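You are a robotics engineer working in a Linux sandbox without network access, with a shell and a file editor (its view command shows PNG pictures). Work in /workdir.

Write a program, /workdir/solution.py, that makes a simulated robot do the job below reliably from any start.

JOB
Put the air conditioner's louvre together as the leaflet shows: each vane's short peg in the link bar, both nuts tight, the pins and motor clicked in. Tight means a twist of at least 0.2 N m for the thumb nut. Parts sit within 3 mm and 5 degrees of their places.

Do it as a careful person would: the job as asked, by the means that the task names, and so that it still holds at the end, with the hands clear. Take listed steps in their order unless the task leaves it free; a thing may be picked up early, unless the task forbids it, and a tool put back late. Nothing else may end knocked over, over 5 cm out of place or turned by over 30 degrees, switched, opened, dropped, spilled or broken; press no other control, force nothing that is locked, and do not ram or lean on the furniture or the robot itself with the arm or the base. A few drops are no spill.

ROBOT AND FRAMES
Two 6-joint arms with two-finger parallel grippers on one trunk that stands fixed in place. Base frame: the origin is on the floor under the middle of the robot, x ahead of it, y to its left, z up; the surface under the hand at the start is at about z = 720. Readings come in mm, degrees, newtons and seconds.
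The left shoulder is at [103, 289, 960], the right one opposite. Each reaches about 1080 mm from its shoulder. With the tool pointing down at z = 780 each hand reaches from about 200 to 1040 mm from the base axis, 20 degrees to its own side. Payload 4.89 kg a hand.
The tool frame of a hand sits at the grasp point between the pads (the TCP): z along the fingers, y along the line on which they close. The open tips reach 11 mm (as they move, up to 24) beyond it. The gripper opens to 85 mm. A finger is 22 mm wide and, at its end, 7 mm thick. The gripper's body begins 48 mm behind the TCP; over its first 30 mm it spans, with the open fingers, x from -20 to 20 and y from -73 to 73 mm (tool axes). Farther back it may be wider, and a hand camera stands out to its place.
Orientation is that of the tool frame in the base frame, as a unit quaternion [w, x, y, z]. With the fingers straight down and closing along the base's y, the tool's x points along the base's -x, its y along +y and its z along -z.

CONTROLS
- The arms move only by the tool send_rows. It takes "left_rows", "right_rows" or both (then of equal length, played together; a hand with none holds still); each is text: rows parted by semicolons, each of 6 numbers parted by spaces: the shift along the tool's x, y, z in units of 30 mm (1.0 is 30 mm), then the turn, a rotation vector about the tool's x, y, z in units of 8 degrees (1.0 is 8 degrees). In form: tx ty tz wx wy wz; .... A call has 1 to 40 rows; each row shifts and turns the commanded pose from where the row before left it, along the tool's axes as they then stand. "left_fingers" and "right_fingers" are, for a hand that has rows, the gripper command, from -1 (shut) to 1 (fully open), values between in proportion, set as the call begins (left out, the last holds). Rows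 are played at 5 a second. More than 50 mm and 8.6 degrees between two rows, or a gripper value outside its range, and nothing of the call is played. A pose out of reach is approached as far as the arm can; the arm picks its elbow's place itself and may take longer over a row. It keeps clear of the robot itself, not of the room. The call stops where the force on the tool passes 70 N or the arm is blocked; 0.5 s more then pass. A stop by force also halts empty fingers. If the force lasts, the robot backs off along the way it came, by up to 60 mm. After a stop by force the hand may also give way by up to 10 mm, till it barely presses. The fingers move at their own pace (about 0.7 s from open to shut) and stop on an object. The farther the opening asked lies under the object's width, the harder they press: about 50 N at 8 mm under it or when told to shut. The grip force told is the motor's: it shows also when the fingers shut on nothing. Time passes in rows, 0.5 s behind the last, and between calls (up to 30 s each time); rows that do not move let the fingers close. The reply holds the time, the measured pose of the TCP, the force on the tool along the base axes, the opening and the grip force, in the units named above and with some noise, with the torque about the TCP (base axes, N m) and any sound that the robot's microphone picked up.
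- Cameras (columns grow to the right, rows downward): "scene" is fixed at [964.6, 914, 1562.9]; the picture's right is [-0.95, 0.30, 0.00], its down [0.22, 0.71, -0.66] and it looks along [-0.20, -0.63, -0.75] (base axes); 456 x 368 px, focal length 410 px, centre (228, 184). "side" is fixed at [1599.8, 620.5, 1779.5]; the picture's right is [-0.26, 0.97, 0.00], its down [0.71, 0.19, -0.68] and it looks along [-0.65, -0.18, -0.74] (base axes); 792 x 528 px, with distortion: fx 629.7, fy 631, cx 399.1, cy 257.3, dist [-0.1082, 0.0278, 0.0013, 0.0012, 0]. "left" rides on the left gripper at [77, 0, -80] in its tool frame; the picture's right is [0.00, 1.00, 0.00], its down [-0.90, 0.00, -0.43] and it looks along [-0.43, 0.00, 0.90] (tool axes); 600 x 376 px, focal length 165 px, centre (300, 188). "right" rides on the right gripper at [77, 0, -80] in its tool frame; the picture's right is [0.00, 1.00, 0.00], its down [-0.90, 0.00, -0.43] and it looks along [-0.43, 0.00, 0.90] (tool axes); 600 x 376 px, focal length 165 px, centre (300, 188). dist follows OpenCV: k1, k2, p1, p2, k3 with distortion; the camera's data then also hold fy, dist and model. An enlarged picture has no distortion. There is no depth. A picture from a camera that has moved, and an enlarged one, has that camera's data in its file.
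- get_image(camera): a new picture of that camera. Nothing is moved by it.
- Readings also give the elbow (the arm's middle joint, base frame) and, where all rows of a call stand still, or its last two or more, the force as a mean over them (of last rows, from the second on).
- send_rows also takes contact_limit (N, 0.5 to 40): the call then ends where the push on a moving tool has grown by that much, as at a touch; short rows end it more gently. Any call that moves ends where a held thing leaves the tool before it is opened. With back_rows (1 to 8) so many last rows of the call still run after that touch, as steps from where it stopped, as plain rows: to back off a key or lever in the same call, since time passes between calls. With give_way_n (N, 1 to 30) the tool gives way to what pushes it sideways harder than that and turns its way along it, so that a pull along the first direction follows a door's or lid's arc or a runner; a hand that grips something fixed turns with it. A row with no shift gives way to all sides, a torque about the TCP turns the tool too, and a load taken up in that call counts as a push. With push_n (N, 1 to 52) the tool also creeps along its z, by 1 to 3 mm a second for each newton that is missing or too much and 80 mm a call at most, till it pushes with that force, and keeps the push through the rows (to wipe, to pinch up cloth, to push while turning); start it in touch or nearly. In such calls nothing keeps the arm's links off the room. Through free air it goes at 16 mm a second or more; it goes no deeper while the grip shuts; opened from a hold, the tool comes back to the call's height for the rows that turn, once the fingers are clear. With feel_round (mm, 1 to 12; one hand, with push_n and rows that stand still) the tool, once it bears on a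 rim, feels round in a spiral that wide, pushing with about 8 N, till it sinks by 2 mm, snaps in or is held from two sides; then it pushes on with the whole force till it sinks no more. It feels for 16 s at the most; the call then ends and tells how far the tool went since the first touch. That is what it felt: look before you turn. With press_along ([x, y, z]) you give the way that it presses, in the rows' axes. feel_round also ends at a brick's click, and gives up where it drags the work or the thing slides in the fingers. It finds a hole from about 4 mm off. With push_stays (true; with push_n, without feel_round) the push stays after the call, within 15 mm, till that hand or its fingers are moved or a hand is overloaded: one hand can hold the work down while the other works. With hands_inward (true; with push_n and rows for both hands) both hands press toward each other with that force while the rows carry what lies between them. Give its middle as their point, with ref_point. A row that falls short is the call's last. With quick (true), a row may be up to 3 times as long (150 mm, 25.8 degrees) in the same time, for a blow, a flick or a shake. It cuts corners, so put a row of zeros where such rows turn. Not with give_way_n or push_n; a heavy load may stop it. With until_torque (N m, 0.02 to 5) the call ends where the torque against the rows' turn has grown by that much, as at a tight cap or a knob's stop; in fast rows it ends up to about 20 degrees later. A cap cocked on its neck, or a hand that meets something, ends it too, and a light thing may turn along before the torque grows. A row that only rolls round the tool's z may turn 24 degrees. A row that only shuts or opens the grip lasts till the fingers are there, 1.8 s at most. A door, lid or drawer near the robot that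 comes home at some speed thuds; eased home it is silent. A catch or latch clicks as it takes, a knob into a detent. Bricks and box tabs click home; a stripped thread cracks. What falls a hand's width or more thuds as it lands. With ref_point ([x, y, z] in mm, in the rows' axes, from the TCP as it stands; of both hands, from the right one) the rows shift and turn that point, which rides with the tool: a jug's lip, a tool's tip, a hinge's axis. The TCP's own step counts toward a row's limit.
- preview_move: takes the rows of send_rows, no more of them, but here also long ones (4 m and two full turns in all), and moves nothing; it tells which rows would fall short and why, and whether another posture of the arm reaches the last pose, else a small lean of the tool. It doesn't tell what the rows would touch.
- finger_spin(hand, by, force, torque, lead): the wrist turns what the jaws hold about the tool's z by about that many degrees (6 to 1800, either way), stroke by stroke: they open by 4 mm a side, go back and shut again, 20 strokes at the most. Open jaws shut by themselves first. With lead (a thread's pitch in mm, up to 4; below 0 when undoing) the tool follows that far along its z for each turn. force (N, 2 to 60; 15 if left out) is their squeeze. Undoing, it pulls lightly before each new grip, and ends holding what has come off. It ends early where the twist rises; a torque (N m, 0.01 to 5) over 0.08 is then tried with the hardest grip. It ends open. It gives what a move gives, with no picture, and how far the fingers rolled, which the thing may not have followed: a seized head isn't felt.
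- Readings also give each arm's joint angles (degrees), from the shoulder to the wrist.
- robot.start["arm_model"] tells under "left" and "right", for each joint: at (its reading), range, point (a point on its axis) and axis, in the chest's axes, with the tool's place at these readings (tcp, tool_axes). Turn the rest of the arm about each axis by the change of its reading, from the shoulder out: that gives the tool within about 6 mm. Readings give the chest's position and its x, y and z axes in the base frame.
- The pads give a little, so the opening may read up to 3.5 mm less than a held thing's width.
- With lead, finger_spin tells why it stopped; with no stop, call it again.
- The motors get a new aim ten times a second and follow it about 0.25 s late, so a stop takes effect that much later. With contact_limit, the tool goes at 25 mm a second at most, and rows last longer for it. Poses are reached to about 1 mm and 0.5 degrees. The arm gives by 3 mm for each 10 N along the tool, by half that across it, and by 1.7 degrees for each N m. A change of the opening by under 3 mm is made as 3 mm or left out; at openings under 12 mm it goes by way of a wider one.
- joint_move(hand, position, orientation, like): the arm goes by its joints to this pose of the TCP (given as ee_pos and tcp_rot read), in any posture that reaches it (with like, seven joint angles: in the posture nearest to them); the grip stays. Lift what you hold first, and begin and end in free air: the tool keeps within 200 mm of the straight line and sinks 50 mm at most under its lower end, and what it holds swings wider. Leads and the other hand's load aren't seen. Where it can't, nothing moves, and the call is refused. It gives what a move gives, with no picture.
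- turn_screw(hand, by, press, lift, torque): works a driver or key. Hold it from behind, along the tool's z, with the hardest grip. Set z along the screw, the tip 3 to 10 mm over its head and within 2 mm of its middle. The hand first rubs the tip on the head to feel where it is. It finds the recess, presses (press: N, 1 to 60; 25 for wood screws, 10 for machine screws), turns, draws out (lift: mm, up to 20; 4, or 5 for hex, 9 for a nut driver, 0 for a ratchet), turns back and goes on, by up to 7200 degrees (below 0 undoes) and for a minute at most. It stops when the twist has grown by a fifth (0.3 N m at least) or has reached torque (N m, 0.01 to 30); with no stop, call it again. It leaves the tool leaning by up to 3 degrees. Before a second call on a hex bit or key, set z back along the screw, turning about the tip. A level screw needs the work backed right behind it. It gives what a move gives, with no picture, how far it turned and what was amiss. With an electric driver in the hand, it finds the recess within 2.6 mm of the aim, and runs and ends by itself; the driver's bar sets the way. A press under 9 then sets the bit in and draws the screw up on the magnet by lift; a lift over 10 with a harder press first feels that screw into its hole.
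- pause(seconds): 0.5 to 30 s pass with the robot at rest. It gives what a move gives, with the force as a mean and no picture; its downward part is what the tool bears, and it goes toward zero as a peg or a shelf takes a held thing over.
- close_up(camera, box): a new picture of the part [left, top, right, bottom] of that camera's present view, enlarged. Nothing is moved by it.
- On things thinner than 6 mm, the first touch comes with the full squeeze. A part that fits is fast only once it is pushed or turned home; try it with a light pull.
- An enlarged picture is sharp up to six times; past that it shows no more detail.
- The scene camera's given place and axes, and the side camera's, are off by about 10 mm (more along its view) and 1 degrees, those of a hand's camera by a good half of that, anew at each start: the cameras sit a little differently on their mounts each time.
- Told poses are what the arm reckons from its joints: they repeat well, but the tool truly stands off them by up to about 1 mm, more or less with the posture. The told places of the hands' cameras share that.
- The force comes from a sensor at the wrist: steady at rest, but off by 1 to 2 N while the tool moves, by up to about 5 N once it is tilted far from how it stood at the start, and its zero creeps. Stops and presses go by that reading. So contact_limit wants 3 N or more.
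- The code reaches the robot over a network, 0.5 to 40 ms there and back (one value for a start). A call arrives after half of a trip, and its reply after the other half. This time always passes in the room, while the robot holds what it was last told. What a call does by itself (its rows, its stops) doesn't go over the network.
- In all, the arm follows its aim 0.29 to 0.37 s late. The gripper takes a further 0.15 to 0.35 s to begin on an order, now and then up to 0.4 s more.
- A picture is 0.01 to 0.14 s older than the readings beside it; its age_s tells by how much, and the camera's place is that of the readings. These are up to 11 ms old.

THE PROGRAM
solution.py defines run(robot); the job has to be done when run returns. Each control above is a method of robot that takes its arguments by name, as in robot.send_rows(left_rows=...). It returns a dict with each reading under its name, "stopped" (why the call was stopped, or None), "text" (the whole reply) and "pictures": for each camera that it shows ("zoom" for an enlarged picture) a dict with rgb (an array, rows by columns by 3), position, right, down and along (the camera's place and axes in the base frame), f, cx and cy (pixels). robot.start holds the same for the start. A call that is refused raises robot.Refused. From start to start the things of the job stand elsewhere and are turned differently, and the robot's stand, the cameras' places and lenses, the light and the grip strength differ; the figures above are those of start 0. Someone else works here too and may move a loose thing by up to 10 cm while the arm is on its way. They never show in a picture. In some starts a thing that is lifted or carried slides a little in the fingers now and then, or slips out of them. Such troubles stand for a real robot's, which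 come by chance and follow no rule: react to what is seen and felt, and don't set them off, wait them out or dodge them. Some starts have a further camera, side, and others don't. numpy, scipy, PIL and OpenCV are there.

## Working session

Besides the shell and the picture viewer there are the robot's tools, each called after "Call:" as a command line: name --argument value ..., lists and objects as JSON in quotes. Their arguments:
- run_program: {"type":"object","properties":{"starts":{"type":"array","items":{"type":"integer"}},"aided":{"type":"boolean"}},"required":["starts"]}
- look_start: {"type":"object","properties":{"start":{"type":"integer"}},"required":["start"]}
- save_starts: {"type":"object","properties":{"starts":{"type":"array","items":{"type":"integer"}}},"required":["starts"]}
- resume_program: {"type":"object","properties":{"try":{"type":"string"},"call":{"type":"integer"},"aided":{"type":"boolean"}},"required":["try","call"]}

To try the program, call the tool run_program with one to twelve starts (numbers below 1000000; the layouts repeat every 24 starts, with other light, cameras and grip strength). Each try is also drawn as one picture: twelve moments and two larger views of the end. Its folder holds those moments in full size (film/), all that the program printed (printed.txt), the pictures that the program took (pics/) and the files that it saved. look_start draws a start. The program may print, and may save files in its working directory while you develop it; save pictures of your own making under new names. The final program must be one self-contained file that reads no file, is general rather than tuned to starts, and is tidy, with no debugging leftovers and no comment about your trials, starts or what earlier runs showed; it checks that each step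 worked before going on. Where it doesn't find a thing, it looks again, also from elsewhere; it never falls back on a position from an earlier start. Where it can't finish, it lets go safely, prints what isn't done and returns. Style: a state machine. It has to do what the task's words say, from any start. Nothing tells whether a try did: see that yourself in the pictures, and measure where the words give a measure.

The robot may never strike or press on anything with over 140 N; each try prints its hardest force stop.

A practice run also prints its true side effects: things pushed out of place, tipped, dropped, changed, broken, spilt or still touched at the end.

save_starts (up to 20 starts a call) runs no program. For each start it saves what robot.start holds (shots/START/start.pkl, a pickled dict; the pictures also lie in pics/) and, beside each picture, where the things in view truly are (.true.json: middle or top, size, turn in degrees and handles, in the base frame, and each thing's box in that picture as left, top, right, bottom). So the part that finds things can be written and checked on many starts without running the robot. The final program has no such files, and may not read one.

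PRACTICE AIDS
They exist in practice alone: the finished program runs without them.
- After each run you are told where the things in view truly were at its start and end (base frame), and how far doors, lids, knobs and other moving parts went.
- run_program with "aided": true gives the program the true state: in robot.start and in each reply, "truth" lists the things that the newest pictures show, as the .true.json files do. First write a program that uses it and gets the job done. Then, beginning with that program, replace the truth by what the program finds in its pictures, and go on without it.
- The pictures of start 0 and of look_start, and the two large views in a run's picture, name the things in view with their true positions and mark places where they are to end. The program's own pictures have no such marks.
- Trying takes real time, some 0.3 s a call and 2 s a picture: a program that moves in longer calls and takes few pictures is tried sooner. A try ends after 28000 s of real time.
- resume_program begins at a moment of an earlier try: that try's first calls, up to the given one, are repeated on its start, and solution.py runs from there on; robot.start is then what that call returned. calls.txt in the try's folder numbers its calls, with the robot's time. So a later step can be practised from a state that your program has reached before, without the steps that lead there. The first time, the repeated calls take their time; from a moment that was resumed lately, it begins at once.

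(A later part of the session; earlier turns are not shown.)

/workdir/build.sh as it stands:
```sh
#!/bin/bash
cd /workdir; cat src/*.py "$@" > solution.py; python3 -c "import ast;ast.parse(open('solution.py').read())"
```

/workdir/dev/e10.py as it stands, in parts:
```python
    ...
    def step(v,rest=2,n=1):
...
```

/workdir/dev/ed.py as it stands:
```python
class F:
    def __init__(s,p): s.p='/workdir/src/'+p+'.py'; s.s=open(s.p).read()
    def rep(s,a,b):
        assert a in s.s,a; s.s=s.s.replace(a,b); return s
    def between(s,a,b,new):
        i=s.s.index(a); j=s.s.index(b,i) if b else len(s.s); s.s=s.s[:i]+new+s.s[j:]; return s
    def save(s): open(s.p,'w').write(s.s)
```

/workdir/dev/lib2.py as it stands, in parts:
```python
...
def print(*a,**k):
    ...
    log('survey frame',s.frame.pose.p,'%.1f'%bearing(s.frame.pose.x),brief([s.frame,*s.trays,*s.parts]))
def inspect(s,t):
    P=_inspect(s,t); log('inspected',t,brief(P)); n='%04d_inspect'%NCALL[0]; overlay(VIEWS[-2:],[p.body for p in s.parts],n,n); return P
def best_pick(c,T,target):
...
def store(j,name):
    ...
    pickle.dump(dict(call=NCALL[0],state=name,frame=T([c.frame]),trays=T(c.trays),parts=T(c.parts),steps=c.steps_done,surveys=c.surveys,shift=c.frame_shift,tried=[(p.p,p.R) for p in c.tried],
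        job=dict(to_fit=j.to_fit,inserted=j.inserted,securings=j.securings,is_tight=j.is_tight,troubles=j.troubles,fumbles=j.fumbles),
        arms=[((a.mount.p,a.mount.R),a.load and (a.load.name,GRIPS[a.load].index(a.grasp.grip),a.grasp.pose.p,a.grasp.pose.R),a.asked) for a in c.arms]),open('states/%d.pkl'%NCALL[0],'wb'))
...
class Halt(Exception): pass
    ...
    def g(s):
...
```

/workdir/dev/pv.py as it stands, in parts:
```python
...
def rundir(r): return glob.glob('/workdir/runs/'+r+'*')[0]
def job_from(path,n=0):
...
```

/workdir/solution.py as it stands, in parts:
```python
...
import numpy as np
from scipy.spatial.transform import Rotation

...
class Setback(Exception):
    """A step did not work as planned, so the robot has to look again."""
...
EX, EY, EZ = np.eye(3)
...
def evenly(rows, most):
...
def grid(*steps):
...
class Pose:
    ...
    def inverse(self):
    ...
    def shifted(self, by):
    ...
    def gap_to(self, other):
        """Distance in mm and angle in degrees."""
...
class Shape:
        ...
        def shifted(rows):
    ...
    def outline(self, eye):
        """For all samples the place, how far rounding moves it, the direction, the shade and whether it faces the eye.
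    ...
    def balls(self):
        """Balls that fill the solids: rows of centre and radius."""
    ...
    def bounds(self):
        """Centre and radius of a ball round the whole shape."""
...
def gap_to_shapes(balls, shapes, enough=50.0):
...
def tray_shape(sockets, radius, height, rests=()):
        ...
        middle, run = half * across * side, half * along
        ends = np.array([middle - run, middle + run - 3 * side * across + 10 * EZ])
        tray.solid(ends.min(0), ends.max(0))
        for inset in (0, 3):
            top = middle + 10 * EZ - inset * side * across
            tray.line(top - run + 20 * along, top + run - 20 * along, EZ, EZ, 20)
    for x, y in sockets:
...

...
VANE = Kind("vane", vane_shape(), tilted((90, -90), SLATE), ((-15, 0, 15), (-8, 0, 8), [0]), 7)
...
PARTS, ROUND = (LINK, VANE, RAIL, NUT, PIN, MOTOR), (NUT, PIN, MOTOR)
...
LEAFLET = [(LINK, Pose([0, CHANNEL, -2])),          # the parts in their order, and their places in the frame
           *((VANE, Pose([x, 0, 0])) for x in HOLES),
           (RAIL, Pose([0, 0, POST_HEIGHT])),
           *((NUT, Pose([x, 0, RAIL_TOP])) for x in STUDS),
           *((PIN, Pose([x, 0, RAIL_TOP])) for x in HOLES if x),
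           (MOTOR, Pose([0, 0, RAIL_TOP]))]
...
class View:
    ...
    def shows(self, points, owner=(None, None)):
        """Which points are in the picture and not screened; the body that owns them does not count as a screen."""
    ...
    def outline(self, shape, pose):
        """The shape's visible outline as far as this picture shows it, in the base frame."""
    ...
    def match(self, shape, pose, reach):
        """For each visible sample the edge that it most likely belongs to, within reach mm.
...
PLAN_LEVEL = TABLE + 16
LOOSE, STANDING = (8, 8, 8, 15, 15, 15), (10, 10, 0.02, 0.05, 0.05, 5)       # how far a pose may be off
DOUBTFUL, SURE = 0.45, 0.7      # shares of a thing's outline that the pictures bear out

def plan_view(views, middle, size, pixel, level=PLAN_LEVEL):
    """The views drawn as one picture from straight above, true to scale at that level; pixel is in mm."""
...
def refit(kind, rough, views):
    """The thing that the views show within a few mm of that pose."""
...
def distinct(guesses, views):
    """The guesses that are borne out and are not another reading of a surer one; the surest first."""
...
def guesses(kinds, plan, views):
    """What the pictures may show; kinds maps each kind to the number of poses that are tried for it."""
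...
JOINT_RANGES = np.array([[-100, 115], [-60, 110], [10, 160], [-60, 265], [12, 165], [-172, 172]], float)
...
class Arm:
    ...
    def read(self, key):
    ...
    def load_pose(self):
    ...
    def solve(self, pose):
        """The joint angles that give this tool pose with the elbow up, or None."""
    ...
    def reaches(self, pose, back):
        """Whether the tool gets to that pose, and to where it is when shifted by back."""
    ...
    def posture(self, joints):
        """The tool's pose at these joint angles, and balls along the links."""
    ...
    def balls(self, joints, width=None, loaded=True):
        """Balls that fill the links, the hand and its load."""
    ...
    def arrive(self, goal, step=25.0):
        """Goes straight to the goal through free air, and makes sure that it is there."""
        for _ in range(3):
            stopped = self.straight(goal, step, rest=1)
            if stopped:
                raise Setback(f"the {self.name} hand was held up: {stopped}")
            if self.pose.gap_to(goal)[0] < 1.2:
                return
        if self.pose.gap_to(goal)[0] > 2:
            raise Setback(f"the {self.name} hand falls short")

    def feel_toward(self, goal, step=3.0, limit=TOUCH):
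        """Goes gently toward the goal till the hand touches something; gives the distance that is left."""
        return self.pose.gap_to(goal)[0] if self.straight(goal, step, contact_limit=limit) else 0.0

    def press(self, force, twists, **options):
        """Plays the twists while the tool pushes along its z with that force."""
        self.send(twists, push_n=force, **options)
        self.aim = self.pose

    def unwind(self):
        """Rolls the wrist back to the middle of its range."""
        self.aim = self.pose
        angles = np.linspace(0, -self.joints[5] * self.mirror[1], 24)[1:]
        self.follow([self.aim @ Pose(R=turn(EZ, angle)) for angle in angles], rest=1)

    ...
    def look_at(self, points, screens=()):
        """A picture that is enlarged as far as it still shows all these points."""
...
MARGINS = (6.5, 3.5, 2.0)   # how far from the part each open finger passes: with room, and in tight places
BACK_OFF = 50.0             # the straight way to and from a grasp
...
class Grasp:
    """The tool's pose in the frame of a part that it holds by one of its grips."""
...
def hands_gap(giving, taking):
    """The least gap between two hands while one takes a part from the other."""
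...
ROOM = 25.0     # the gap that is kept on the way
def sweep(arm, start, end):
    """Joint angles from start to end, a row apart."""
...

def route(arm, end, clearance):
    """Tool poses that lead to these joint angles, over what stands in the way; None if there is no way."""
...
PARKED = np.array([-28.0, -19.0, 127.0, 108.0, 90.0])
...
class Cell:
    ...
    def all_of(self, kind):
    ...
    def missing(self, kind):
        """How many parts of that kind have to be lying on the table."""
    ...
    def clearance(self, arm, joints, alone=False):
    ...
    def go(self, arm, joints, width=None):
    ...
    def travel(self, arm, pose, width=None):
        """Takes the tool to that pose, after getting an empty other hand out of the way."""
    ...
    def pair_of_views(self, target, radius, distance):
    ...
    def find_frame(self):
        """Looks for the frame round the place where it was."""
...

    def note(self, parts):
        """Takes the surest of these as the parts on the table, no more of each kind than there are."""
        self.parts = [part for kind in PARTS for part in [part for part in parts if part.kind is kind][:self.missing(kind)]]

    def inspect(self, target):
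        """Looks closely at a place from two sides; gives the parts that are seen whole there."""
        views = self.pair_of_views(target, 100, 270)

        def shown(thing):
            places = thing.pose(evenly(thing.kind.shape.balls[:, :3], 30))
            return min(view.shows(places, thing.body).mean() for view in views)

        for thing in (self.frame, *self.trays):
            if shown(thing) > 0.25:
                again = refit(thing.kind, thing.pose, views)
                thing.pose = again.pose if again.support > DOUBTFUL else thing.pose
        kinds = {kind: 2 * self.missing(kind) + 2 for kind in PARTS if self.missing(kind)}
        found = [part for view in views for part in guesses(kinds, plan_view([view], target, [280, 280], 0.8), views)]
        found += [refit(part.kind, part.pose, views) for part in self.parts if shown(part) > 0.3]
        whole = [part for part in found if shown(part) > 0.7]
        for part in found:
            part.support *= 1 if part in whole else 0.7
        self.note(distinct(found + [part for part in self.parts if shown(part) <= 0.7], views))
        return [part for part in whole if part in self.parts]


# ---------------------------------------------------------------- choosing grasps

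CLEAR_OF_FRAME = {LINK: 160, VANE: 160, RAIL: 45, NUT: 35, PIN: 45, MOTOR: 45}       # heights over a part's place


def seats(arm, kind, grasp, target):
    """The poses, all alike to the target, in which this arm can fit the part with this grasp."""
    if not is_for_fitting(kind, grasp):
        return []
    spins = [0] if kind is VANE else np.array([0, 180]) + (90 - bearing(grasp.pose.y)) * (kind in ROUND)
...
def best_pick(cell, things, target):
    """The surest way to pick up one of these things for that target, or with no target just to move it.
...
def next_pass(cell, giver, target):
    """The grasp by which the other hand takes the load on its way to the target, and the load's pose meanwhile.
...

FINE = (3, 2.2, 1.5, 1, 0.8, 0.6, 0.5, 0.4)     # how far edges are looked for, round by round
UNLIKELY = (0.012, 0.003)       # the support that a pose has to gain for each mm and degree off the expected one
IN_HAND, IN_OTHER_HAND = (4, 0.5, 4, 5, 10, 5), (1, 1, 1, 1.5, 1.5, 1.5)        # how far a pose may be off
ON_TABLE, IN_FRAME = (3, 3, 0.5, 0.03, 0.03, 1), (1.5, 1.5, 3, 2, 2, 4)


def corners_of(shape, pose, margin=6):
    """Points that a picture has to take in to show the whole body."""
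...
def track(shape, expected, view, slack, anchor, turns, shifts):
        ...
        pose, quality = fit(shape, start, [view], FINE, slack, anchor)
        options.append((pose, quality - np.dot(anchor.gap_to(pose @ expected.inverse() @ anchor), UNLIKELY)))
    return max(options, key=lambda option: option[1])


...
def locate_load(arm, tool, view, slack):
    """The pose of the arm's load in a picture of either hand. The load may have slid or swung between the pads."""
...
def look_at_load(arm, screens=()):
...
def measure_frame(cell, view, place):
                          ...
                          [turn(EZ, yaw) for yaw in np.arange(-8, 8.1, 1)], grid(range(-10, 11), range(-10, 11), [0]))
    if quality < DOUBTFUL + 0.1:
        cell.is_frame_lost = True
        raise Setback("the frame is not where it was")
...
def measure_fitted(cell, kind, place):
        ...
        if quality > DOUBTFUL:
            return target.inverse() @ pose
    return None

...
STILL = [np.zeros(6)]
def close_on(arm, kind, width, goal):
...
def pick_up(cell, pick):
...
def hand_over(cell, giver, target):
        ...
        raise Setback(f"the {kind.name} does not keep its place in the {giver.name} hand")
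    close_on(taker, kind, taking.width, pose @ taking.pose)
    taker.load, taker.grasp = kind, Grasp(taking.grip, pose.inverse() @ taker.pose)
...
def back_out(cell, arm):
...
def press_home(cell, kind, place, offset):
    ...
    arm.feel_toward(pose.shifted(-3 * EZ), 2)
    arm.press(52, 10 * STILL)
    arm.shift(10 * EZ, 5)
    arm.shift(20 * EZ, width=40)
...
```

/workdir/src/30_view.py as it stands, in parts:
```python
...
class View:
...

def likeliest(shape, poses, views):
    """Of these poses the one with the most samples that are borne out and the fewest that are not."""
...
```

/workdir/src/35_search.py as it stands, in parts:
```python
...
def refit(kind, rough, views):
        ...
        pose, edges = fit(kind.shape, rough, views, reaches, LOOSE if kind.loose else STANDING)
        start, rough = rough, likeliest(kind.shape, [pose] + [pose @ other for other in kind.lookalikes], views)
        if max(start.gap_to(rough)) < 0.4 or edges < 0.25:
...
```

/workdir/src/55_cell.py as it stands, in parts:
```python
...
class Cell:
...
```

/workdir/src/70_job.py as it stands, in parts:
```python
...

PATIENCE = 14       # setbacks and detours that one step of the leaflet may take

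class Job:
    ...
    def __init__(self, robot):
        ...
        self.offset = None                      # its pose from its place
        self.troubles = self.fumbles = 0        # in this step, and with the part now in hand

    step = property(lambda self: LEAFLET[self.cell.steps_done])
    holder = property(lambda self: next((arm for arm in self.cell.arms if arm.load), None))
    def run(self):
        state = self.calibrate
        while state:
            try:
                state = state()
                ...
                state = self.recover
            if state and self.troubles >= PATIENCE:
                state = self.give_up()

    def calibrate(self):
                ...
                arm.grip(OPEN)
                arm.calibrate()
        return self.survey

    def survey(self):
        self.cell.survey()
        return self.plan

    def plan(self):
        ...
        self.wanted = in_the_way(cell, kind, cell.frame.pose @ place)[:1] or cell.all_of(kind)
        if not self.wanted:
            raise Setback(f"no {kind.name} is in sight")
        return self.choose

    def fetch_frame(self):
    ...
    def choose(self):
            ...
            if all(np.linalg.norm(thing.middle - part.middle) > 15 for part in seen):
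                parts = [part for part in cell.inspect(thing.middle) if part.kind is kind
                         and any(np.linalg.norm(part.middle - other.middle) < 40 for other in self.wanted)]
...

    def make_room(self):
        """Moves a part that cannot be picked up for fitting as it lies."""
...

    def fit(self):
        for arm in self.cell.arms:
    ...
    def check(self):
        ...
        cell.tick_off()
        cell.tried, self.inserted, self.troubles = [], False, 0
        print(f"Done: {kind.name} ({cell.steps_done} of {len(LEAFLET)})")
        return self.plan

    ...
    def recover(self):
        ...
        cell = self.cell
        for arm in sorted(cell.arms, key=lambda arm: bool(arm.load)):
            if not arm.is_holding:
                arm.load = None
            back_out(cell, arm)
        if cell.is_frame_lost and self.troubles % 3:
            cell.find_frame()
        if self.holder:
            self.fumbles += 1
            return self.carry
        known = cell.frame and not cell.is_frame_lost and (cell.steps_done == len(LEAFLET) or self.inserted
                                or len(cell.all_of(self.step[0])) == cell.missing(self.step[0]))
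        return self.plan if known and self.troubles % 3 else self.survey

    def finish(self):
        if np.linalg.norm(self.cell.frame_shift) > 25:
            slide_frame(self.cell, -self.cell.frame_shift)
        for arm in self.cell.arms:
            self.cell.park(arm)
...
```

```bash
cd /workdir; cp -r src dev/src_021; cat > dev/e1.py <<'E'
exec(open('/workdir/dev/ed.py').read())
F('00_header').rep("from scipy.spatial.transform","from scipy.sparse.csgraph import dijkstra\nfrom scipy.spatial.transform").save()

F('25_models').rep("""        ends = np.array([middle - run, middle + run - 3 * side * across + 10 * EZ])
""","""        ends = np.array([middle - run + 1.3 * side * across, middle + run - 3 * side * across + 10 * EZ])
""").rep("""            top = middle + 10 * EZ - inset * side * across
""","""            top = middle + 10 * EZ - inset * side * across
""").save()

F('30_view').between("def likeliest(","def fit(",'''def balance(shape, pose, views):
    """How far the samples that are borne out outweigh those that are not."""
    return sum((borne_out(view.match(shape, pose, 0.5)) - 0.4).sum() for view in views)


def likeliest(kind, pose, views):
    """That pose, unless the views speak clearly for one of its lookalikes."""
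    rivals = [(balance(kind.shape, pose @ other, views), pose @ other) for other in kind.lookalikes]
    if not rivals:
        return pose
    best, rival = max(rivals, key=lambda option: option[0])
    return rival if best > balance(kind.shape, pose, views) + 2 else pose


''').save()

F('35_search').rep("likeliest(kind.shape, [pose] + [pose @ other for other in kind.lookalikes], views)","likeliest(kind, pose, views)"
 ).rep("DOUBTFUL, SURE = 0.45, 0.7      # shares","DOUBTFUL, FAIR, SURE = 0.45, 0.62, 0.7      # shares").save()

F('50_planning').between("def route(",None,'''def detours(arm, joints):
    """Postures near this one: raised, or with the tool drawn back along the fingers."""
    pose = arm.posture(joints)[0]
    raised = [joints - angle * np.array([0, 1, 0, 1, 0, 0]) for angle in (0, 4, 9, 16, 26)]
    drawn_back = [arm.solve(pose.shifted(-back * pose.z)) for back in (70, 160)]
    return [stop for stop in raised + drawn_back if stop is not None and stop[3] > JOINT_RANGES[3, 0] - 5]


def shortest_way(arm, stops, is_clear):
    """Joint angles from the first of the stops to the second, by way of others where need be; or None."""
    lengths, legs = np.linalg.norm(stops[:, None] - stops, axis=2) + 1, {}
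    while True:
        before, path = dijkstra(lengths, indices=0, return_predecessors=True)[1], [1]
        if before[1] < 0:
            return None
        while path[0]:
            path.insert(0, before[path[0]])
        for a, b in zip(path, path[1:]):
            if (a, b) not in legs:
                legs[a, b] = sweep(arm, stops[a], stops[b])
                if not all(map(is_clear, reversed(legs[a, b]))):
                    lengths[a, b] = lengths[b, a] = 0
                    break
        else:
            return [joints for leg in zip(path, path[1:]) for joints in legs[leg]]


def route(arm, end, clearance):
    """Tool poses that lead to these joint angles, round what stands in the way; None if there is no way.

    Where the arm begins or ends close to something, the gap that is kept grows with the turn from there."""
    ends = np.array([arm.joints, end])
    gaps = np.array([clearance(joints) - 2 for joints in ends])
    stops = [*detours(arm, ends[0])[1:], *detours(arm, end)[1:], *detours(arm, ends.mean(0))]
    for growth in (1.0, 0.0):
        def is_clear(joints):
            return clearance(joints) >= min(ROOM, *(gaps + growth * np.abs(ends - joints).max(1)))

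        way = shortest_way(arm, np.array([*ends, *filter(is_clear, stops)]), is_clear)
        if way is not None:
            return [arm.posture(joints)[0] for joints in way]
    return None
''').save()

f=F('55_cell')
f.between("    def note(self, parts):",None,'''    def note(self, parts):
        """Takes the surest of these as the parts on the table, no more of each kind than there are."""
        parts = [part for part in parts if gap_to_shapes(np.r_[part.middle, 0][None], self.surroundings[1:]) > 0]
        self.parts = [part for kind in PARTS
                      for part in [part for part in parts if part.kind is kind][:self.missing(kind)]]

    def inspect(self, target, kind):
        """Looks closely from two sides for a part of that kind; gives those that are seen whole there."""
        radius = max(100, kind.shape.bounds[1] + 25)
        views = self.pair_of_views(target, radius, 170 + radius)

        def shown(thing):
            places = thing.pose(evenly(thing.kind.shape.balls[:, :3], 30))
            return min(view.shows(places, thing.body).mean() for view in views)

        for thing in (self.frame, *self.trays):
            pose, quality = fit(*thing.body, views, FINE, ON_TABLE)
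            if quality > DOUBTFUL and shown(thing) > 0.1:
                thing.pose = pose
        kinds = {other: 2 * self.missing(other) + (8 if other is kind else 2) for other in PARTS if self.missing(other)}
        plans = [plan_view([view], target, [2.8 * radius] * 2, radius / 125) for view in views]
        found = [part for plan in plans for part in guesses(kinds, plan, views)]
        found += [refit(part.kind, part.pose, views) for part in self.parts if shown(part) > 0.3]
        whole = [part for part in found if shown(part) > 0.7]
        for part in found:
            part.support *= 1 if part in whole else 0.7
        self.note(distinct(found + [part for part in self.parts if shown(part) <= 0.7], views))
        return [part for part in whole if part in self.all_of(kind)]

    def hiding_places(self, near):
        """Places from which all of the trays, the frame and the table round them are seen; the nearest first."""
        spots = [*(tray.pose(spot) for tray in self.trays for spot in grid((-125, 0, 125), (-85, 85), [0])),
                 *self.frame.pose(grid((-90, 90), (-60, 60), [0]))]
        return sorted((np.r_[spot[:2], PLAN_LEVEL] for spot in spots), key=lambda spot: np.linalg.norm(spot - near))
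''').save()
F('35_search').rep("LOOSE, STANDING = (8, 8, 8, 15, 15, 15), (10, 10, 0.02, 0.05, 0.05, 5)       # how far a pose may be off\n",
"""FINE = (3, 2.2, 1.5, 1, 0.8, 0.6, 0.5, 0.4)     # how far edges are looked for, round by round
LOOSE, STANDING = (8, 8, 8, 15, 15, 15), (10, 10, 0.02, 0.05, 0.05, 5)       # how far a pose may be off
ON_TABLE, IN_FRAME = (3, 3, 0.5, 0.03, 0.03, 1), (1.5, 1.5, 3, 2, 2, 4)
IN_HAND, IN_OTHER_HAND = (4, 0.5, 4, 5, 10, 5), (1, 1, 1, 1.5, 1.5, 1.5)
""").save()

f=F('65_skills')
f.between("FINE = (3,","def corners_of",'''UNLIKELY = (0.012, 0.003)       # the support that a pose has to gain for each mm and degree off the expected one


''')
f.rep('''        options.append((pose, quality - np.dot(anchor.gap_to(pose @ expected.inverse() @ anchor), UNLIKELY)))
    return max(options, key=lambda option: option[1])
''','''        quality -= np.dot(anchor.gap_to(pose @ expected.inverse() @ anchor), UNLIKELY)
        options.append((len(view.outline(shape, pose)[0]) * (quality - 0.4), pose, quality))
    return max(options, key=lambda option: option[0])[1:]
''')
f.rep("    if quality < DOUBTFUL + 0.1:\n","    if quality < DOUBTFUL + 0.1 or likeliest(frame.kind, pose, [view]) is not pose:\n")
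f.rep("            return target.inverse() @ pose\n","            return target.inverse() @ likeliest(kind, pose, [view])\n")
f.between("    for _ in range(3):\n        plan = next_pass","    close_on(taker",'''    for _ in range(3):
        plan = next_pass(cell, giver, target)
        if plan is None:
            return False
        taking, pose = plan
        cell.travel(giver, pose @ giver.grasp.pose)
        look_at_load(giver)
        goal = giver.load_pose @ taking.pose
        if hands_gap(giver.grasp, taking) > 1 and taker.reaches(goal, -BACK_OFF * goal.z):
            break
    else:
        raise Setback(f"the {kind.name} does not keep its place in the {giver.name} hand")
    for _ in range(2):
        cell.travel(taker, goal.shifted(-BACK_OFF * goal.z), taking.width + 2 * MARGINS[0])
        view = taker.look_at(corners_of(kind.shape, giver.load_pose, 10), [(giver.hand, giver.pose)])
        pose = locate_load(giver, giver.pose, view, IN_OTHER_HAND)
        giver.grasp = Grasp(giver.grasp.grip, pose.inverse() @ giver.pose)
        aimed_at, goal = goal, pose @ taking.pose
        if max(aimed_at.gap_to(goal)) < 4:
            break
    if hands_gap(giver.grasp, taking) < 0:
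        raise Setback(f"the hands have no room to pass the {kind.name} on")
''')
f.rep("close_on(taker, kind, taking.width, pose @ taking.pose)","close_on(taker, kind, taking.width, goal)")
f.rep("    arm.press(52, 10 * STILL)\n","    for force in (25, 40, 51):\n        arm.press(force, 6 * STILL)\n")
f.save()

f=F('70_job')
f.rep("PATIENCE = 14 ","PATIENCE = 24 ")
f.rep('''        self.troubles = self.fumbles = 0        # in this step, and with the part now in hand
''','''        self.troubles = self.fumbles = 0        # in this step, and with the part now in hand
        self.lost_at, self.has_searched = None, False       # where the part of this step was last seen
''')
f.rep('''        state = self.calibrate
        while state:
''','''        state = self.calibrate
        while state and self.troubles < PATIENCE:
''').rep('''            if state and self.troubles >= PATIENCE:
                state = self.give_up()
''','''        if state:
            self.give_up()
''')
f.rep('''                arm.calibrate()
        return self.survey
''','''                arm.calibrate()
            if not arm.is_calibrated:
                self.cell.go(arm, np.r_[PARKED, 50 * (self.troubles % 5 - 2)])
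                raise Setback(f"the {arm.name} camera does not make out its fingers")
        return self.survey
''')
f.rep('''        self.cell.survey()
''','''        self.cell.survey()
        self.has_searched = False
''')
f.rep('''        if not self.wanted:
            raise Setback(f"no {kind.name} is in sight")
        return self.choose
''','''        if not self.wanted and self.has_searched:
            raise Setback(f"no {kind.name} is in sight")
        return self.choose if self.wanted else self.search

    def search(self):
        """Looks closely at place after place, till it finds the part that the survey has missed."""
        cell, kind = self.cell, self.step[0]
        self.troubles += 3
        self.has_searched = True
        for spot in cell.hiding_places(cell.trays[kind is VANE].pose.p if self.lost_at is None else self.lost_at):
            if any(part.support > FAIR for part in cell.inspect(spot, kind)):
                break
        return self.plan
''')
f.between("                parts = [part for part in cell.inspect(thing.middle)","    def make_room",'''                parts = [part for part in cell.inspect(thing.middle, kind)
                         if target or np.linalg.norm(part.middle - thing.middle) < 40]
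                parts = [part for part in parts if part.support > FAIR or self.has_searched or not target]
                self.pick, self.to_fit = parts and best_pick(cell, parts, target), bool(target)
                if self.pick:
                    return self.take
                seen += parts
        self.wanted = sorted((part for part in seen if part in cell.parts), key=lambda part: -part.support)
        if self.wanted:
            return self.make_room
        if target and self.has_searched:
            raise Setback(f"the {kind.name} is not where it was seen")
        return self.search if target else self.plan

''')
f.rep('''        self.fumbles = 0
        pick_up(''','''        self.fumbles, self.lost_at = 0, self.pick.thing.middle
        pick_up(''')
f.rep('''        cell.tried, self.inserted, self.troubles = [], False, 0
''','''        cell.tried, self.inserted, self.troubles = [], False, 0
        self.lost_at, self.has_searched = None, False
''')
f.between("        for arm in sorted(cell.arms, key=lambda arm: bool(arm.load)):","    def finish",'''        for arm in sorted(cell.arms, key=lambda arm: bool(arm.load)):
            if arm.load and not arm.is_holding:
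                arm.load, self.lost_at = None, arm.load_pose.p
            back_out(cell, arm)
        if not cell.frame:
            return self.calibrate
        is_routine = self.troubles % 3 > 0
        if cell.is_frame_lost and is_routine:
            cell.find_frame()
        if self.holder:
            self.fumbles += 1
            return self.carry
        is_known = (cell.steps_done == len(LEAFLET) or self.inserted
                    or len(cell.all_of(self.step[0])) == cell.missing(self.step[0]))
        return self.plan if is_known and is_routine else self.survey

''')
f.save()
E
python3 dev/e1.py && ./build.sh && python3 -c "exec(open('solution.py').read())" && sed -n 1,112p src/70_job.py
```

```text
# ---------------------------------------------------------------- the job

PATIENCE = 24       # setbacks and detours that one step of the leaflet may take


class Job:
    """The assembly as a state machine: each state is a method that gives the next state, or None at the end."""

    def __init__(self, robot):
        self.robot, self.cell = robot, Cell(robot)
        self.wanted, self.pick = [], None       # the parts of which one is to be picked up next, and how
        self.to_fit = True                      # whether it is to be fitted, or only moved
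        self.inserted, self.securings = False, 0    # how far the part of this step has come
        self.is_tight = False
        self.offset = None                      # its pose from its place
        self.troubles = self.fumbles = 0        # in this step, and with the part now in hand
        self.lost_at, self.has_searched = None, False       # where the part of this step was last seen

    step = property(lambda self: LEAFLET[self.cell.steps_done])
    holder = property(lambda self: next((arm for arm in self.cell.arms if arm.load), None))

    def run(self):
        state = self.calibrate
        while state and self.troubles < PATIENCE:
            try:
                state = state()
            except (Setback, self.robot.Refused) as trouble:
                print(f"Setback: {trouble}")
                self.troubles += 1
                state = self.recover
        if state:
            self.give_up()

    def calibrate(self):
        for arm in self.cell.arms:
            if not arm.is_calibrated:
                arm.grip(OPEN)
                arm.calibrate()
            if not arm.is_calibrated:
                self.cell.go(arm, np.r_[PARKED, 50 * (self.troubles % 5 - 2)])
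                raise Setback(f"the {arm.name} camera does not make out its fingers")
        return self.survey

    def survey(self):
        self.cell.survey()
        self.has_searched = False
        return self.plan

    def plan(self):
        """Decides what the next step of the leaflet calls for."""
        cell = self.cell
        if cell.steps_done == len(LEAFLET):
            return self.finish
        if self.inserted:
            return self.check
        if not is_within_reach(cell, cell.frame.pose):
            return self.fetch_frame
        kind, place = self.step
        self.wanted = in_the_way(cell, kind, cell.frame.pose @ place)[:1] or cell.all_of(kind)
        if not self.wanted and self.has_searched:
            raise Setback(f"no {kind.name} is in sight")
        return self.choose if self.wanted else self.search

    def search(self):
        """Looks closely at place after place, till it finds the part that the survey has missed."""
        cell, kind = self.cell, self.step[0]
        self.troubles += 3
        self.has_searched = True
        for spot in cell.hiding_places(cell.trays[kind is VANE].pose.p if self.lost_at is None else self.lost_at):
            if any(part.support > FAIR for part in cell.inspect(spot, kind)):
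                break
        return self.plan

    def fetch_frame(self):
        self.troubles += 1
        slide_frame(self.cell, frame_shift(self.cell))
        return self.plan

    def choose(self):
        """Looks closely at the wanted parts till there is one that can be picked up."""
        cell, kind, seen = self.cell, self.wanted[0].kind, []
        target = cell.frame.pose @ self.step[1] if kind is self.step[0] else None
        for thing in sorted(self.wanted, key=lambda thing: 200 * is_covered(cell, thing) - 300 * thing.support
                            + np.linalg.norm(thing.middle - cell.nearest_arm(thing.middle).base)):
            if all(np.linalg.norm(thing.middle - part.middle) > 15 for part in seen):
                parts = [part for part in cell.inspect(thing.middle, kind)
                         if target or np.linalg.norm(part.middle - thing.middle) < 40]
                parts = [part for part in parts if part.support > FAIR or self.has_searched or not target]
                self.pick, self.to_fit = parts and best_pick(cell, parts, target), bool(target)
                if self.pick:
                    return self.take
                seen += parts
        self.wanted = sorted((part for part in seen if part in cell.parts), key=lambda part: -part.support)
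        if self.wanted:
            return self.make_room
        if target and self.has_searched:
            raise Setback(f"the {kind.name} is not where it was seen")
        return self.search if target else self.plan

    def make_room(self):
        """Moves a part that cannot be picked up for fitting as it lies."""
        self.troubles += 1
        self.pick, self.to_fit = best_pick(self.cell, self.wanted, None), False
        if self.pick:
            return self.take
        for part in self.wanted:
            plan = best_drag(self.cell, part)
            if plan:
                drag(self.cell, *plan)
                part.pose = part.pose.shifted(plan[2])
```

```bash
cd /workdir; cat > dev/e2.py <<'E'
exec(open('/workdir/dev/ed.py').read())
f=F('70_job')
f.between("    def choose(self):","    def make_room",'''    def choose(self):
        """Looks closely at the wanted parts till there is one that can be picked up."""
        cell, kind, seen = self.cell, self.wanted[0].kind, []
        target = cell.frame.pose @ self.step[1] if kind is self.step[0] else None

        def bother(part):
            reach = np.linalg.norm(part.middle - cell.nearest_arm(part.middle).base)
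            return reach + 200 * is_covered(cell, part) - 300 * part.support

        for thing in sorted(self.wanted, key=bother):
            if all(np.linalg.norm(thing.middle - part.middle) > 15 for part in seen):
                self.last_seen, parts = thing.middle, cell.inspect(thing.middle, kind)
                if self.is_clearing:
                    parts = [part for part in parts if np.linalg.norm(part.middle - thing.middle) < 40]
                elif not self.has_searched:
                    parts = [part for part in parts if part.support > FAIR]
                self.pick, self.to_fit = parts and best_pick(cell, parts, target), bool(target)
                if self.pick:
                    return self.take
                seen += parts
        self.wanted = sorted((part for part in seen if part in cell.parts), key=lambda part: -part.support)
        if not self.wanted and (self.has_searched or self.is_clearing):
            raise Setback(f"the {kind.name} is not where it was seen")
        return self.make_room if self.wanted else self.search

''')
f.rep('''        self.wanted = in_the_way(cell, kind, cell.frame.pose @ place)[:1] or cell.all_of(kind)
''','''        obstacles = in_the_way(cell, kind, cell.frame.pose @ place)
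        self.wanted, self.is_clearing = obstacles[:1] or cell.all_of(kind), bool(obstacles)
''')
f.rep("lost_at","last_seen")
f.rep('''        self.to_fit = True                      # whether it is to be fitted, or only moved
''','''        self.is_clearing = False                # whether it is wanted because it lies in the way
        self.to_fit = True                      # whether it is to be fitted, or only moved
''')
f.rep("            plan = best_drag(self.cell, part)\n","            plan = part.support > FAIR and best_drag(self.cell, part)\n")
f.rep("self.fumbles, self.last_seen = 0, self.pick.thing.middle","self.fumbles = 0")
f.save()
s=open('/workdir/dev/lib2.py').read()
s=s.replace("def inspect(s,t):\n    P=_inspect(s,t);","def inspect(s,t,k):\n    P=_inspect(s,t,k);")
s=s.replace("troubles=j.troubles,fumbles=j.fumbles)","troubles=j.troubles,fumbles=j.fumbles,has_searched=j.has_searched,last_seen=j.last_seen)")
open('/workdir/dev/lib2.py','w').write(s)
E
python3 dev/e2.py && ./build.sh && cat > dev/t2.py <<'E'
exec(open('/workdir/dev/pv.py').read())
for r,st in (('021_start60',282),('021_start48',256),('021_start48',400),('021_start50',734)):
    R=rundir(r); S=sorted(int(f.split('/')[-1][:-4]) for f in glob.glob(R+'/states/*.pkl')); st=max(s for s in S if s<=st)
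    j=job_from(R+'/states/%d.pkl'%st); c=j.cell; g=j.holder; print(r,st,g and g.name)
    if not g: continue
    t=time.time()
    for a in c.arms: c.park(a)
    taking,pose=next_pass(c,g,c.frame.pose@j.step[1]); c.travel(g,pose@g.grasp.pose); tk=c.other(g); goal=g.load_pose@taking.pose
    print(time.time()-t,goal.p,goal.z); t=time.time(); n=j.robot.rows
    c.travel(tk,goal.shifted(-BACK_OFF*goal.z),taking.width+13); print('ok',time.time()-t,j.robot.rows-n)
E
python3 dev/t2.py
```

```text
021_start60 282 left
3.047720193862915 [543.69 -18.55 848.12] [ 0.12  0.96 -0.27]
ok 0.2448272705078125 29
021_start48 252 left
0.27210044860839844 [532.51 -81.1  857.3 ] [ 0.05  0.47 -0.88]
ok 0.07090377807617188 11
021_start48 400 None
021_start50 734 None
```

```bash
cd /workdir; cat dev/b2.py | head -30; grep -n "likeliest" dev/*.py | grep -v "^dev/e" | head -5; timeout 550 python3 dev/b2.py 2>&1 | tail -26 | cut -c1-150
```

```text
exec(open('/workdir/dev/bench.py').read())
def one(n):
    V=sviews(n); plan=plan_view(V,[720,130],(1000,1250),2.5); o='%d '%n; t=time.process_time()
    for k in (frame_after(0),PARTS_TRAY,VANE_TRAY):
        S=sorted((settle(k,p,V) for p in likely_poses(k,plan,5)),key=lambda s:-s.support)
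        o+='%d,%d,%.1f q'%(*S[0].pose.p[:2],bearing(S[0].pose.x))+','.join('%d'%(100*s.support) for s in S[:3])+' | '
    return o+'cpu %d'%(time.process_time()-t)
with Pool(2) as p:
    for l in p.map(one,range(72,96)): print(l)
72 766,242,144.7 q90,87,87 | 506,-33,-45.2 q77,77,29 | 948,407,-43.3 q68,35,24 | cpu 9
73 763,238,-42.8 q85,85,85 | 507,-34,-45.1 q72,72,35 | 963,411,-45.9 q67,67,66 | cpu 8
74 695,153,-66.4 q94,94,92 | 507,-36,-45.1 q76,75,75 | 942,391,-45.6 q54,33,33 | cpu 8
75 771,103,122.2 q87,87,86 | 578,-106,-45.2 q73,73,37 | 1017,316,-43.6 q67,66,66 | cpu 8
76 750,213,-9.2 q85,85,85 | 508,-35,-45.2 q70,26,22 | 958,409,-44.9 q60,60,60 | cpu 8
77 620,2,90.9 q93,91,25 | 633,-316,-0.0 q78,78,45 | 630,321,-1.7 q68,46,33 | cpu 9
78 726,146,106.2 q91,91,91 | 507,-36,-45.2 q75,73,25 | 947,408,-49.3 q61,60,36 | cpu 7
79 782,203,108.8 q84,83,82 | 508,-29,-46.1 q76,76,41 | 956,407,-45.1 q67,67,38 | cpu 8
80 836,143,161.3 q95,95,95 | 578,-106,-45.1 q80,47,38 | 1042,349,-38.3 q69,24,22 | cpu 7
81 737,246,-76.1 q86,86,86 | 507,34,-45.2 q73,72,31 | 966,481,-48.8 q62,48,34 | cpu 9
82 785,202,140.6 q94,91,91 | 506,-35,-45.1 q76,76,37 | 947,409,-51.7 q64,64,41 | cpu 9
83 715,212,-80.4 q95,95,95 | 506,-35,-45.1 q78,78,45 | 955,408,-44.9 q66,65,65 | cpu 8
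84 770,234,142.1 q90,90,89 | 519,-21,-47.2 q72,72,24 | 955,408,-45.1 q61,60,49 | cpu 7
85 716,179,136.6 q91,90,90 | 507,-35,-45.2 q80,80,45 | 946,421,-45.4 q61,47,39 | cpu 8
86 693,238,-105.0 q96,95,95 | 507,-36,-45.2 q71,71,37 | 951,406,-48.4 q68,68,67 | cpu 8
87 744,211,142.2 q90,90,90 | 521,-12,-37.5 q79,78,33 | 970,426,-36.5 q61,61,61 | cpu 9
88 733,179,56.7 q94,94,94 | 508,-35,-45.1 q80,80,24 | 944,413,-42.1 q65,49,31 | cpu 7
89 722,177,-51.1 q94,94,94 | 508,-35,-45.1 q76,76,76 | 964,411,-37.6 q67,66,47 | cpu 8
90 799,106,118.0 q96,92,92 | 571,-99,-45.2 q76,76,75 | 1018,323,-47.2 q65,65,65 | cpu 8
91 677,228,-48.6 q94,94,93 | 507,15,-45.4 q79,78,37 | 956,478,-45.1 q67,64,44 | cpu 8
92 723,178,-165.6 q94,94,94 | 507,-36,-45.2 q77,77,41 | 957,408,-45.1 q67,67,37 | cpu 7
93 734,197,106.1 q92,92,92 | 506,-35,-45.1 q72,71,71 | 956,407,-45.1 q64,64,33 | cpu 8
94 723,165,-72.6 q86,85,84 | 507,-35,-45.1 q77,32,28 | 956,407,-45.1 q65,65,35 | cpu 7
95 686,199,142.0 q93,93,93 | 517,-31,-47.3 q78,77,30 | 945,402,-48.6 q68,68,37 | cpu 8
```

```bash
cd /workdir; ./build.sh dev/lib2.py
```

```text
(no output)
```

Call:
run_program --starts '[97,99,104,114]'

```text
start 97: the program ran to its end; ended at 2341 s after 1059 calls; force stops 0; side effects: none; picture: runs/024_start97/film.png
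truly, at the start (base frame, mm): louvre frame middle [763.0, 237.0, 805.0], turned -43.0 degrees; link bar middle [523.0, -21.0, 748.0], turned -45.0 degrees; louvre vane middle [747.0, 349.0, 746.0], turned -33.0 degrees; louvre vane middle [851.0, 453.0, 732.0], turned -60.0 degrees; louvre vane middle [972.0, 555.0, 733.0], turned 44.0 degrees; louvre vane middle [910.0, 292.0, 734.0], turned -136.0 degrees; louvre vane middle [831.0, 378.0, 734.0], turned 52.0 degrees; louvre vane middle [1096.0, 423.0, 733.0], turned 44.0 degrees; louvre vane middle [839.0, 420.0, 738.0], turned -60.0 degrees; top rail middle [569.0, 25.0, 741.0], turned -45.0 degrees; thumb nut middle [593.0, 72.0, 732.0], turned -34.0 degrees; thumb nut middle [450.0, -73.0, 734.0], turned 129.0 degrees; pivot pin middle [354.0, 49.0, 733.0], turned 124.0 degrees; pivot pin middle [387.0, 83.0, 733.0], turned 151.0 degrees; pivot pin middle [422.0, 19.0, 731.0], turned 64.0 degrees; pivot pin middle [417.0, -37.0, 731.0], turned 69.0 degrees
truly, at the end (base frame, mm): louvre frame middle [762.0, 236.0, 805.0], turned -43.0 degrees; link bar middle [774.0, 249.0, 748.0], turned -43.0 degrees; louvre vane middle [690.0, 309.0, 797.0], turned -42.0 degrees; louvre vane middle [765.0, 239.0, 797.0], turned -43.0 degrees; louvre vane middle [815.0, 193.0, 797.0], turned -43.0 degrees; louvre vane middle [790.0, 216.0, 797.0], turned -43.0 degrees; louvre vane middle [740.0, 263.0, 797.0], turned -43.0 degrees; louvre vane middle [840.0, 170.0, 797.0], turned -43.0 degrees; louvre vane middle [715.0, 286.0, 797.0], turned -43.0 degrees; top rail middle [762.0, 236.0, 873.0], turned -43.0 degrees; thumb nut middle [862.0, 143.0, 894.0], turned 63.0 degrees; thumb nut middle [661.0, 329.0, 888.0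], turned -122.0 degrees; pivot pin middle [354.0, 49.0, 733.0], turned 119.0 degrees; pivot pin middle [388.0, 84.0, 733.0], turned 147.0 degrees; pivot pin middle [455.0, 3.0, 739.0], turned -11.0 degrees; pivot pin middle [417.0, -37.0, 731.0], turned 69.0 degrees
[78] Setback: the vane did not come up
[274] Setback: the vane did not come up
[548] Setback: the frame is not where it was
[659] Setback: the fingers did not get hold of the thumb nut
[664] Setback: the thumb nut is not where it was seen
[757] Setback: the thumb nut is no longer where it was seen
[761] Setback: the thumb nut is not where it was seen
[856] Setback: the thumb nut is no longer where it was seen
[954] Setback: the thumb nut is no longer where it was seen
[962] Setback: the thumb nut is no longer where it was seen
[969] Setback: the right arm did not arrive: it fell short
[1059] Not done: thumb nut, pin, pin, pin, pin, pin, pin, motor

start 99: the program ran to its end; ended at 1859 s after 772 calls; force stops 0; side effects: none; picture: runs/024_start99/film.png
truly, at the start (base frame, mm): louvre frame middle [771.0, 103.0, 805.0], turned 122.0 degrees; link bar middle [594.0, -92.0, 748.0], turned -45.0 degrees; louvre vane middle [955.0, 234.0, 738.0], turned -23.0 degrees; louvre vane middle [929.0, 377.0, 738.0], turned 13.0 degrees; louvre vane middle [1065.0, 429.0, 734.0], turned 39.0 degrees; louvre vane middle [1033.0, 480.0, 733.0], turned -134.0 degrees; louvre vane middle [848.0, 290.0, 733.0], turned 46.0 degrees; louvre vane middle [968.0, 243.0, 733.0], turned -134.0 degrees; louvre vane middle [959.0, 388.0, 730.0], turned -60.0 degrees; top rail middle [640.0, -46.0, 741.0], turned -45.0 degrees; thumb nut middle [443.0, -50.0, 734.0], turned -176.0 degrees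; thumb nut middle [557.0, -107.0, 734.0], turned 40.0 degrees; pivot pin middle [488.0, -70.0, 731.0], turned 22.0 degrees; pivot pin middle [519.0, -164.0, 731.0], turned 13.0 degrees; pivot pin middle [615.0, -191.0, 741.0], turned -45.0 degrees; pivot pin middle [559.0, -210.0, 731.0], turned -45.0 degrees
truly, at the end (base frame, mm): louvre frame middle [752.0, 111.0, 805.0], turned 122.0 degrees; link bar middle [737.0, 102.0, 748.0], turned 122.0 degrees; louvre vane middle [766.0, 80.0, 797.0], turned 122.0 degrees; louvre vane middle [784.0, 51.0, 797.0], turned 122.0 degrees; louvre vane middle [694.0, 195.0, 797.0], turned 121.0 degrees; louvre vane middle [713.0, 166.0, 797.0], turned 123.0 degrees; louvre vane middle [802.0, 22.0, 797.0], turned 122.0 degrees; louvre vane middle [748.0, 108.0, 797.0], turned 123.0 degrees; louvre vane middle [730.0, 137.0, 797.0], turned 124.0 degrees; top rail middle [752.0, 111.0, 873.0], turned -58.0 degrees; thumb nut middle [824.0, -6.0, 888.0], turned 144.0 degrees; thumb nut middle [680.0, 227.0, 888.0], turned -60.0 degrees; pivot pin middle [806.0, 24.0, 874.0], turned 121.0 degrees; pivot pin middle [788.0, 53.0, 874.0], turned 135.0 degrees; pivot pin middle [698.0, 197.0, 874.0], turned -119.0 degrees; pivot pin middle [770.0, 82.0, 874.0], turned 134.0 degrees
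[315] Setback: the vane is not seen in the left hand
[433] Setback: the frame is not where it was
[510] Setback: the pin did not come up
[772] The louvre is together.

start 104: the program ran to its end; ended at 1692 s after 640 calls; force stops 0; side effects: none; picture: runs/024_start104/film.png
truly, at the start (base frame, mm): louvre frame middle [837.0, 143.0, 805.0], turned 161.0 degrees; link bar middle [594.0, -92.0, 748.0], turned -45.0 degrees; louvre vane middle [988.0, 300.0, 742.0], turned -39.0 degrees; louvre vane middle [878.0, 380.0, 733.0], turned 142.0 degrees; louvre vane middle [984.0, 452.0, 732.0], turned 139.0 degrees; louvre vane middle [1034.0, 321.0, 730.0], turned 162.0 degrees; louvre vane middle [980.0, 445.0, 736.0], turned 139.0 degrees; louvre vane middle [934.0, 304.0, 732.0], turned -128.0 degrees; louvre vane middle [1095.0, 241.0, 730.0], turned 163.0 degrees; top rail middle [640.0, -46.0, 741.0], turned -45.0 degrees; thumb nut middle [636.0, 31.0, 732.0], turned 140.0 degrees; thumb nut middle [400.0, -87.0, 734.0], turned -33.0 degrees; pivot pin middle [590.0, -149.0, 731.0], turned -150.0 degrees; pivot pin middle [724.0, -59.0, 727.0], turned 143.0 degrees; pivot pin middle [414.0, -9.0, 727.0], turned -89.0 degrees; pivot pin middle [504.0, 30.0, 731.0], turned -83.0 degrees
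truly, at the end (base frame, mm): louvre frame middle [744.0, 178.0, 805.0], turned 162.0 degrees; link bar middle [739.0, 161.0, 748.0], turned 162.0 degrees; louvre vane middle [807.0, 152.0, 797.0], turned 162.0 degrees; louvre vane middle [840.0, 141.0, 797.0], turned 162.0 degrees; louvre vane middle [710.0, 184.0, 797.0], turned 162.0 degrees; louvre vane middle [1041.0, 321.0, 730.0], turned 168.0 degrees; louvre vane middle [775.0, 163.0, 797.0], turned 162.0 degrees; louvre vane middle [743.0, 174.0, 797.0], turned 162.0 degrees; louvre vane middle [1109.0, 239.0, 730.0], turned 148.0 degrees; top rail middle [640.0, -46.0, 741.0], turned -45.0 degrees; thumb nut middle [636.0, 31.0, 732.0], turned 140.0 degrees; thumb nut middle [400.0, -87.0, 734.0], turned -33.0 degrees; pivot pin middle [590.0, -149.0, 731.0], turned -150.0 degrees; pivot pin middle [724.0, -59.0, 727.0], turned 143.0 degrees; pivot pin middle [414.0, -9.0, 727.0], turned -89.0 degrees; pivot pin middle [504.0, 30.0, 731.0], turned -83.0 degrees
[640] Not done: vane, vane, top rail, thumb nut, thumb nut, pin, pin, pin, pin, pin, pin, motor

start 114: the program ran to its end; ended at 2812 s after 1078 calls; force stops 0; side effects: none; picture: runs/024_start114/film.png
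truly, at the start (base frame, mm): louvre frame middle [800.0, 106.0, 805.0], turned 118.0 degrees; link bar middle [587.0, -85.0, 748.0], turned -45.0 degrees; louvre vane middle [929.0, 327.0, 740.0], turned 117.0 degrees; louvre vane middle [1113.0, 379.0, 734.0], turned 7.0 degrees; louvre vane middle [963.0, 273.0, 736.0], turned 171.0 degrees; louvre vane middle [848.0, 338.0, 734.0], turned 104.0 degrees; louvre vane middle [872.0, 266.0, 729.0], turned 37.0 degrees; louvre vane middle [945.0, 428.0, 734.0], turned 175.0 degrees; louvre vane middle [1056.0, 362.0, 733.0], turned -26.0 degrees; top rail middle [633.0, -39.0, 741.0], turned -45.0 degrees; thumb nut middle [518.0, -63.0, 734.0], turned -146.0 degrees; thumb nut middle [435.0, -151.0, 732.0], turned 72.0 degrees; pivot pin middle [718.0, -48.0, 727.0], turned -27.0 degrees; pivot pin middle [385.0, -95.0, 732.0], turned -141.0 degrees; pivot pin middle [475.0, -165.0, 734.0], turned 44.0 degrees; pivot pin middle [426.0, -74.0, 731.0], turned -121.0 degrees
truly, at the end (base frame, mm): louvre frame middle [795.0, 106.0, 805.0], turned 118.0 degrees; link bar middle [779.0, 97.0, 748.0], turned 118.0 degrees; louvre vane middle [823.0, 43.0, 797.0], turned 118.0 degrees; louvre vane middle [759.0, 163.0, 797.0], turned 118.0 degrees; louvre vane middle [775.0, 134.0, 797.0], turned 116.0 degrees; louvre vane middle [807.0, 74.0, 797.0], turned 114.0 degrees; louvre vane middle [791.0, 104.0, 797.0], turned 113.0 degrees; louvre vane middle [839.0, 13.0, 797.0], turned 119.0 degrees; louvre vane middle [743.0, 193.0, 797.0], turned 120.0 degrees; top rail middle [796.0, 105.0, 873.0], turned -62.0 degrees; thumb nut middle [731.0, 227.0, 888.0], turned 31.0 degrees; thumb nut middle [859.0, -15.0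, 888.0], turned -40.0 degrees; pivot pin middle [764.0, 165.0, 874.0], turned 118.0 degrees; pivot pin middle [812.0, 75.0, 874.0], turned 106.0 degrees; pivot pin middle [828.0, 45.0, 874.0], turned 68.0 degrees; pivot pin middle [844.0, 15.0, 874.0], turned 130.0 degrees
[113] Setback: the vane is no longer where it was seen
[754] Setback: the right arm did not arrive: stopped in row 8 (right hand): the held thing left the tool; the commanded pose is now the measured one
[848] Setback: the frame is not where it was
[915] Setback: the frame is not where it was
[1078] The louvre is together.
```

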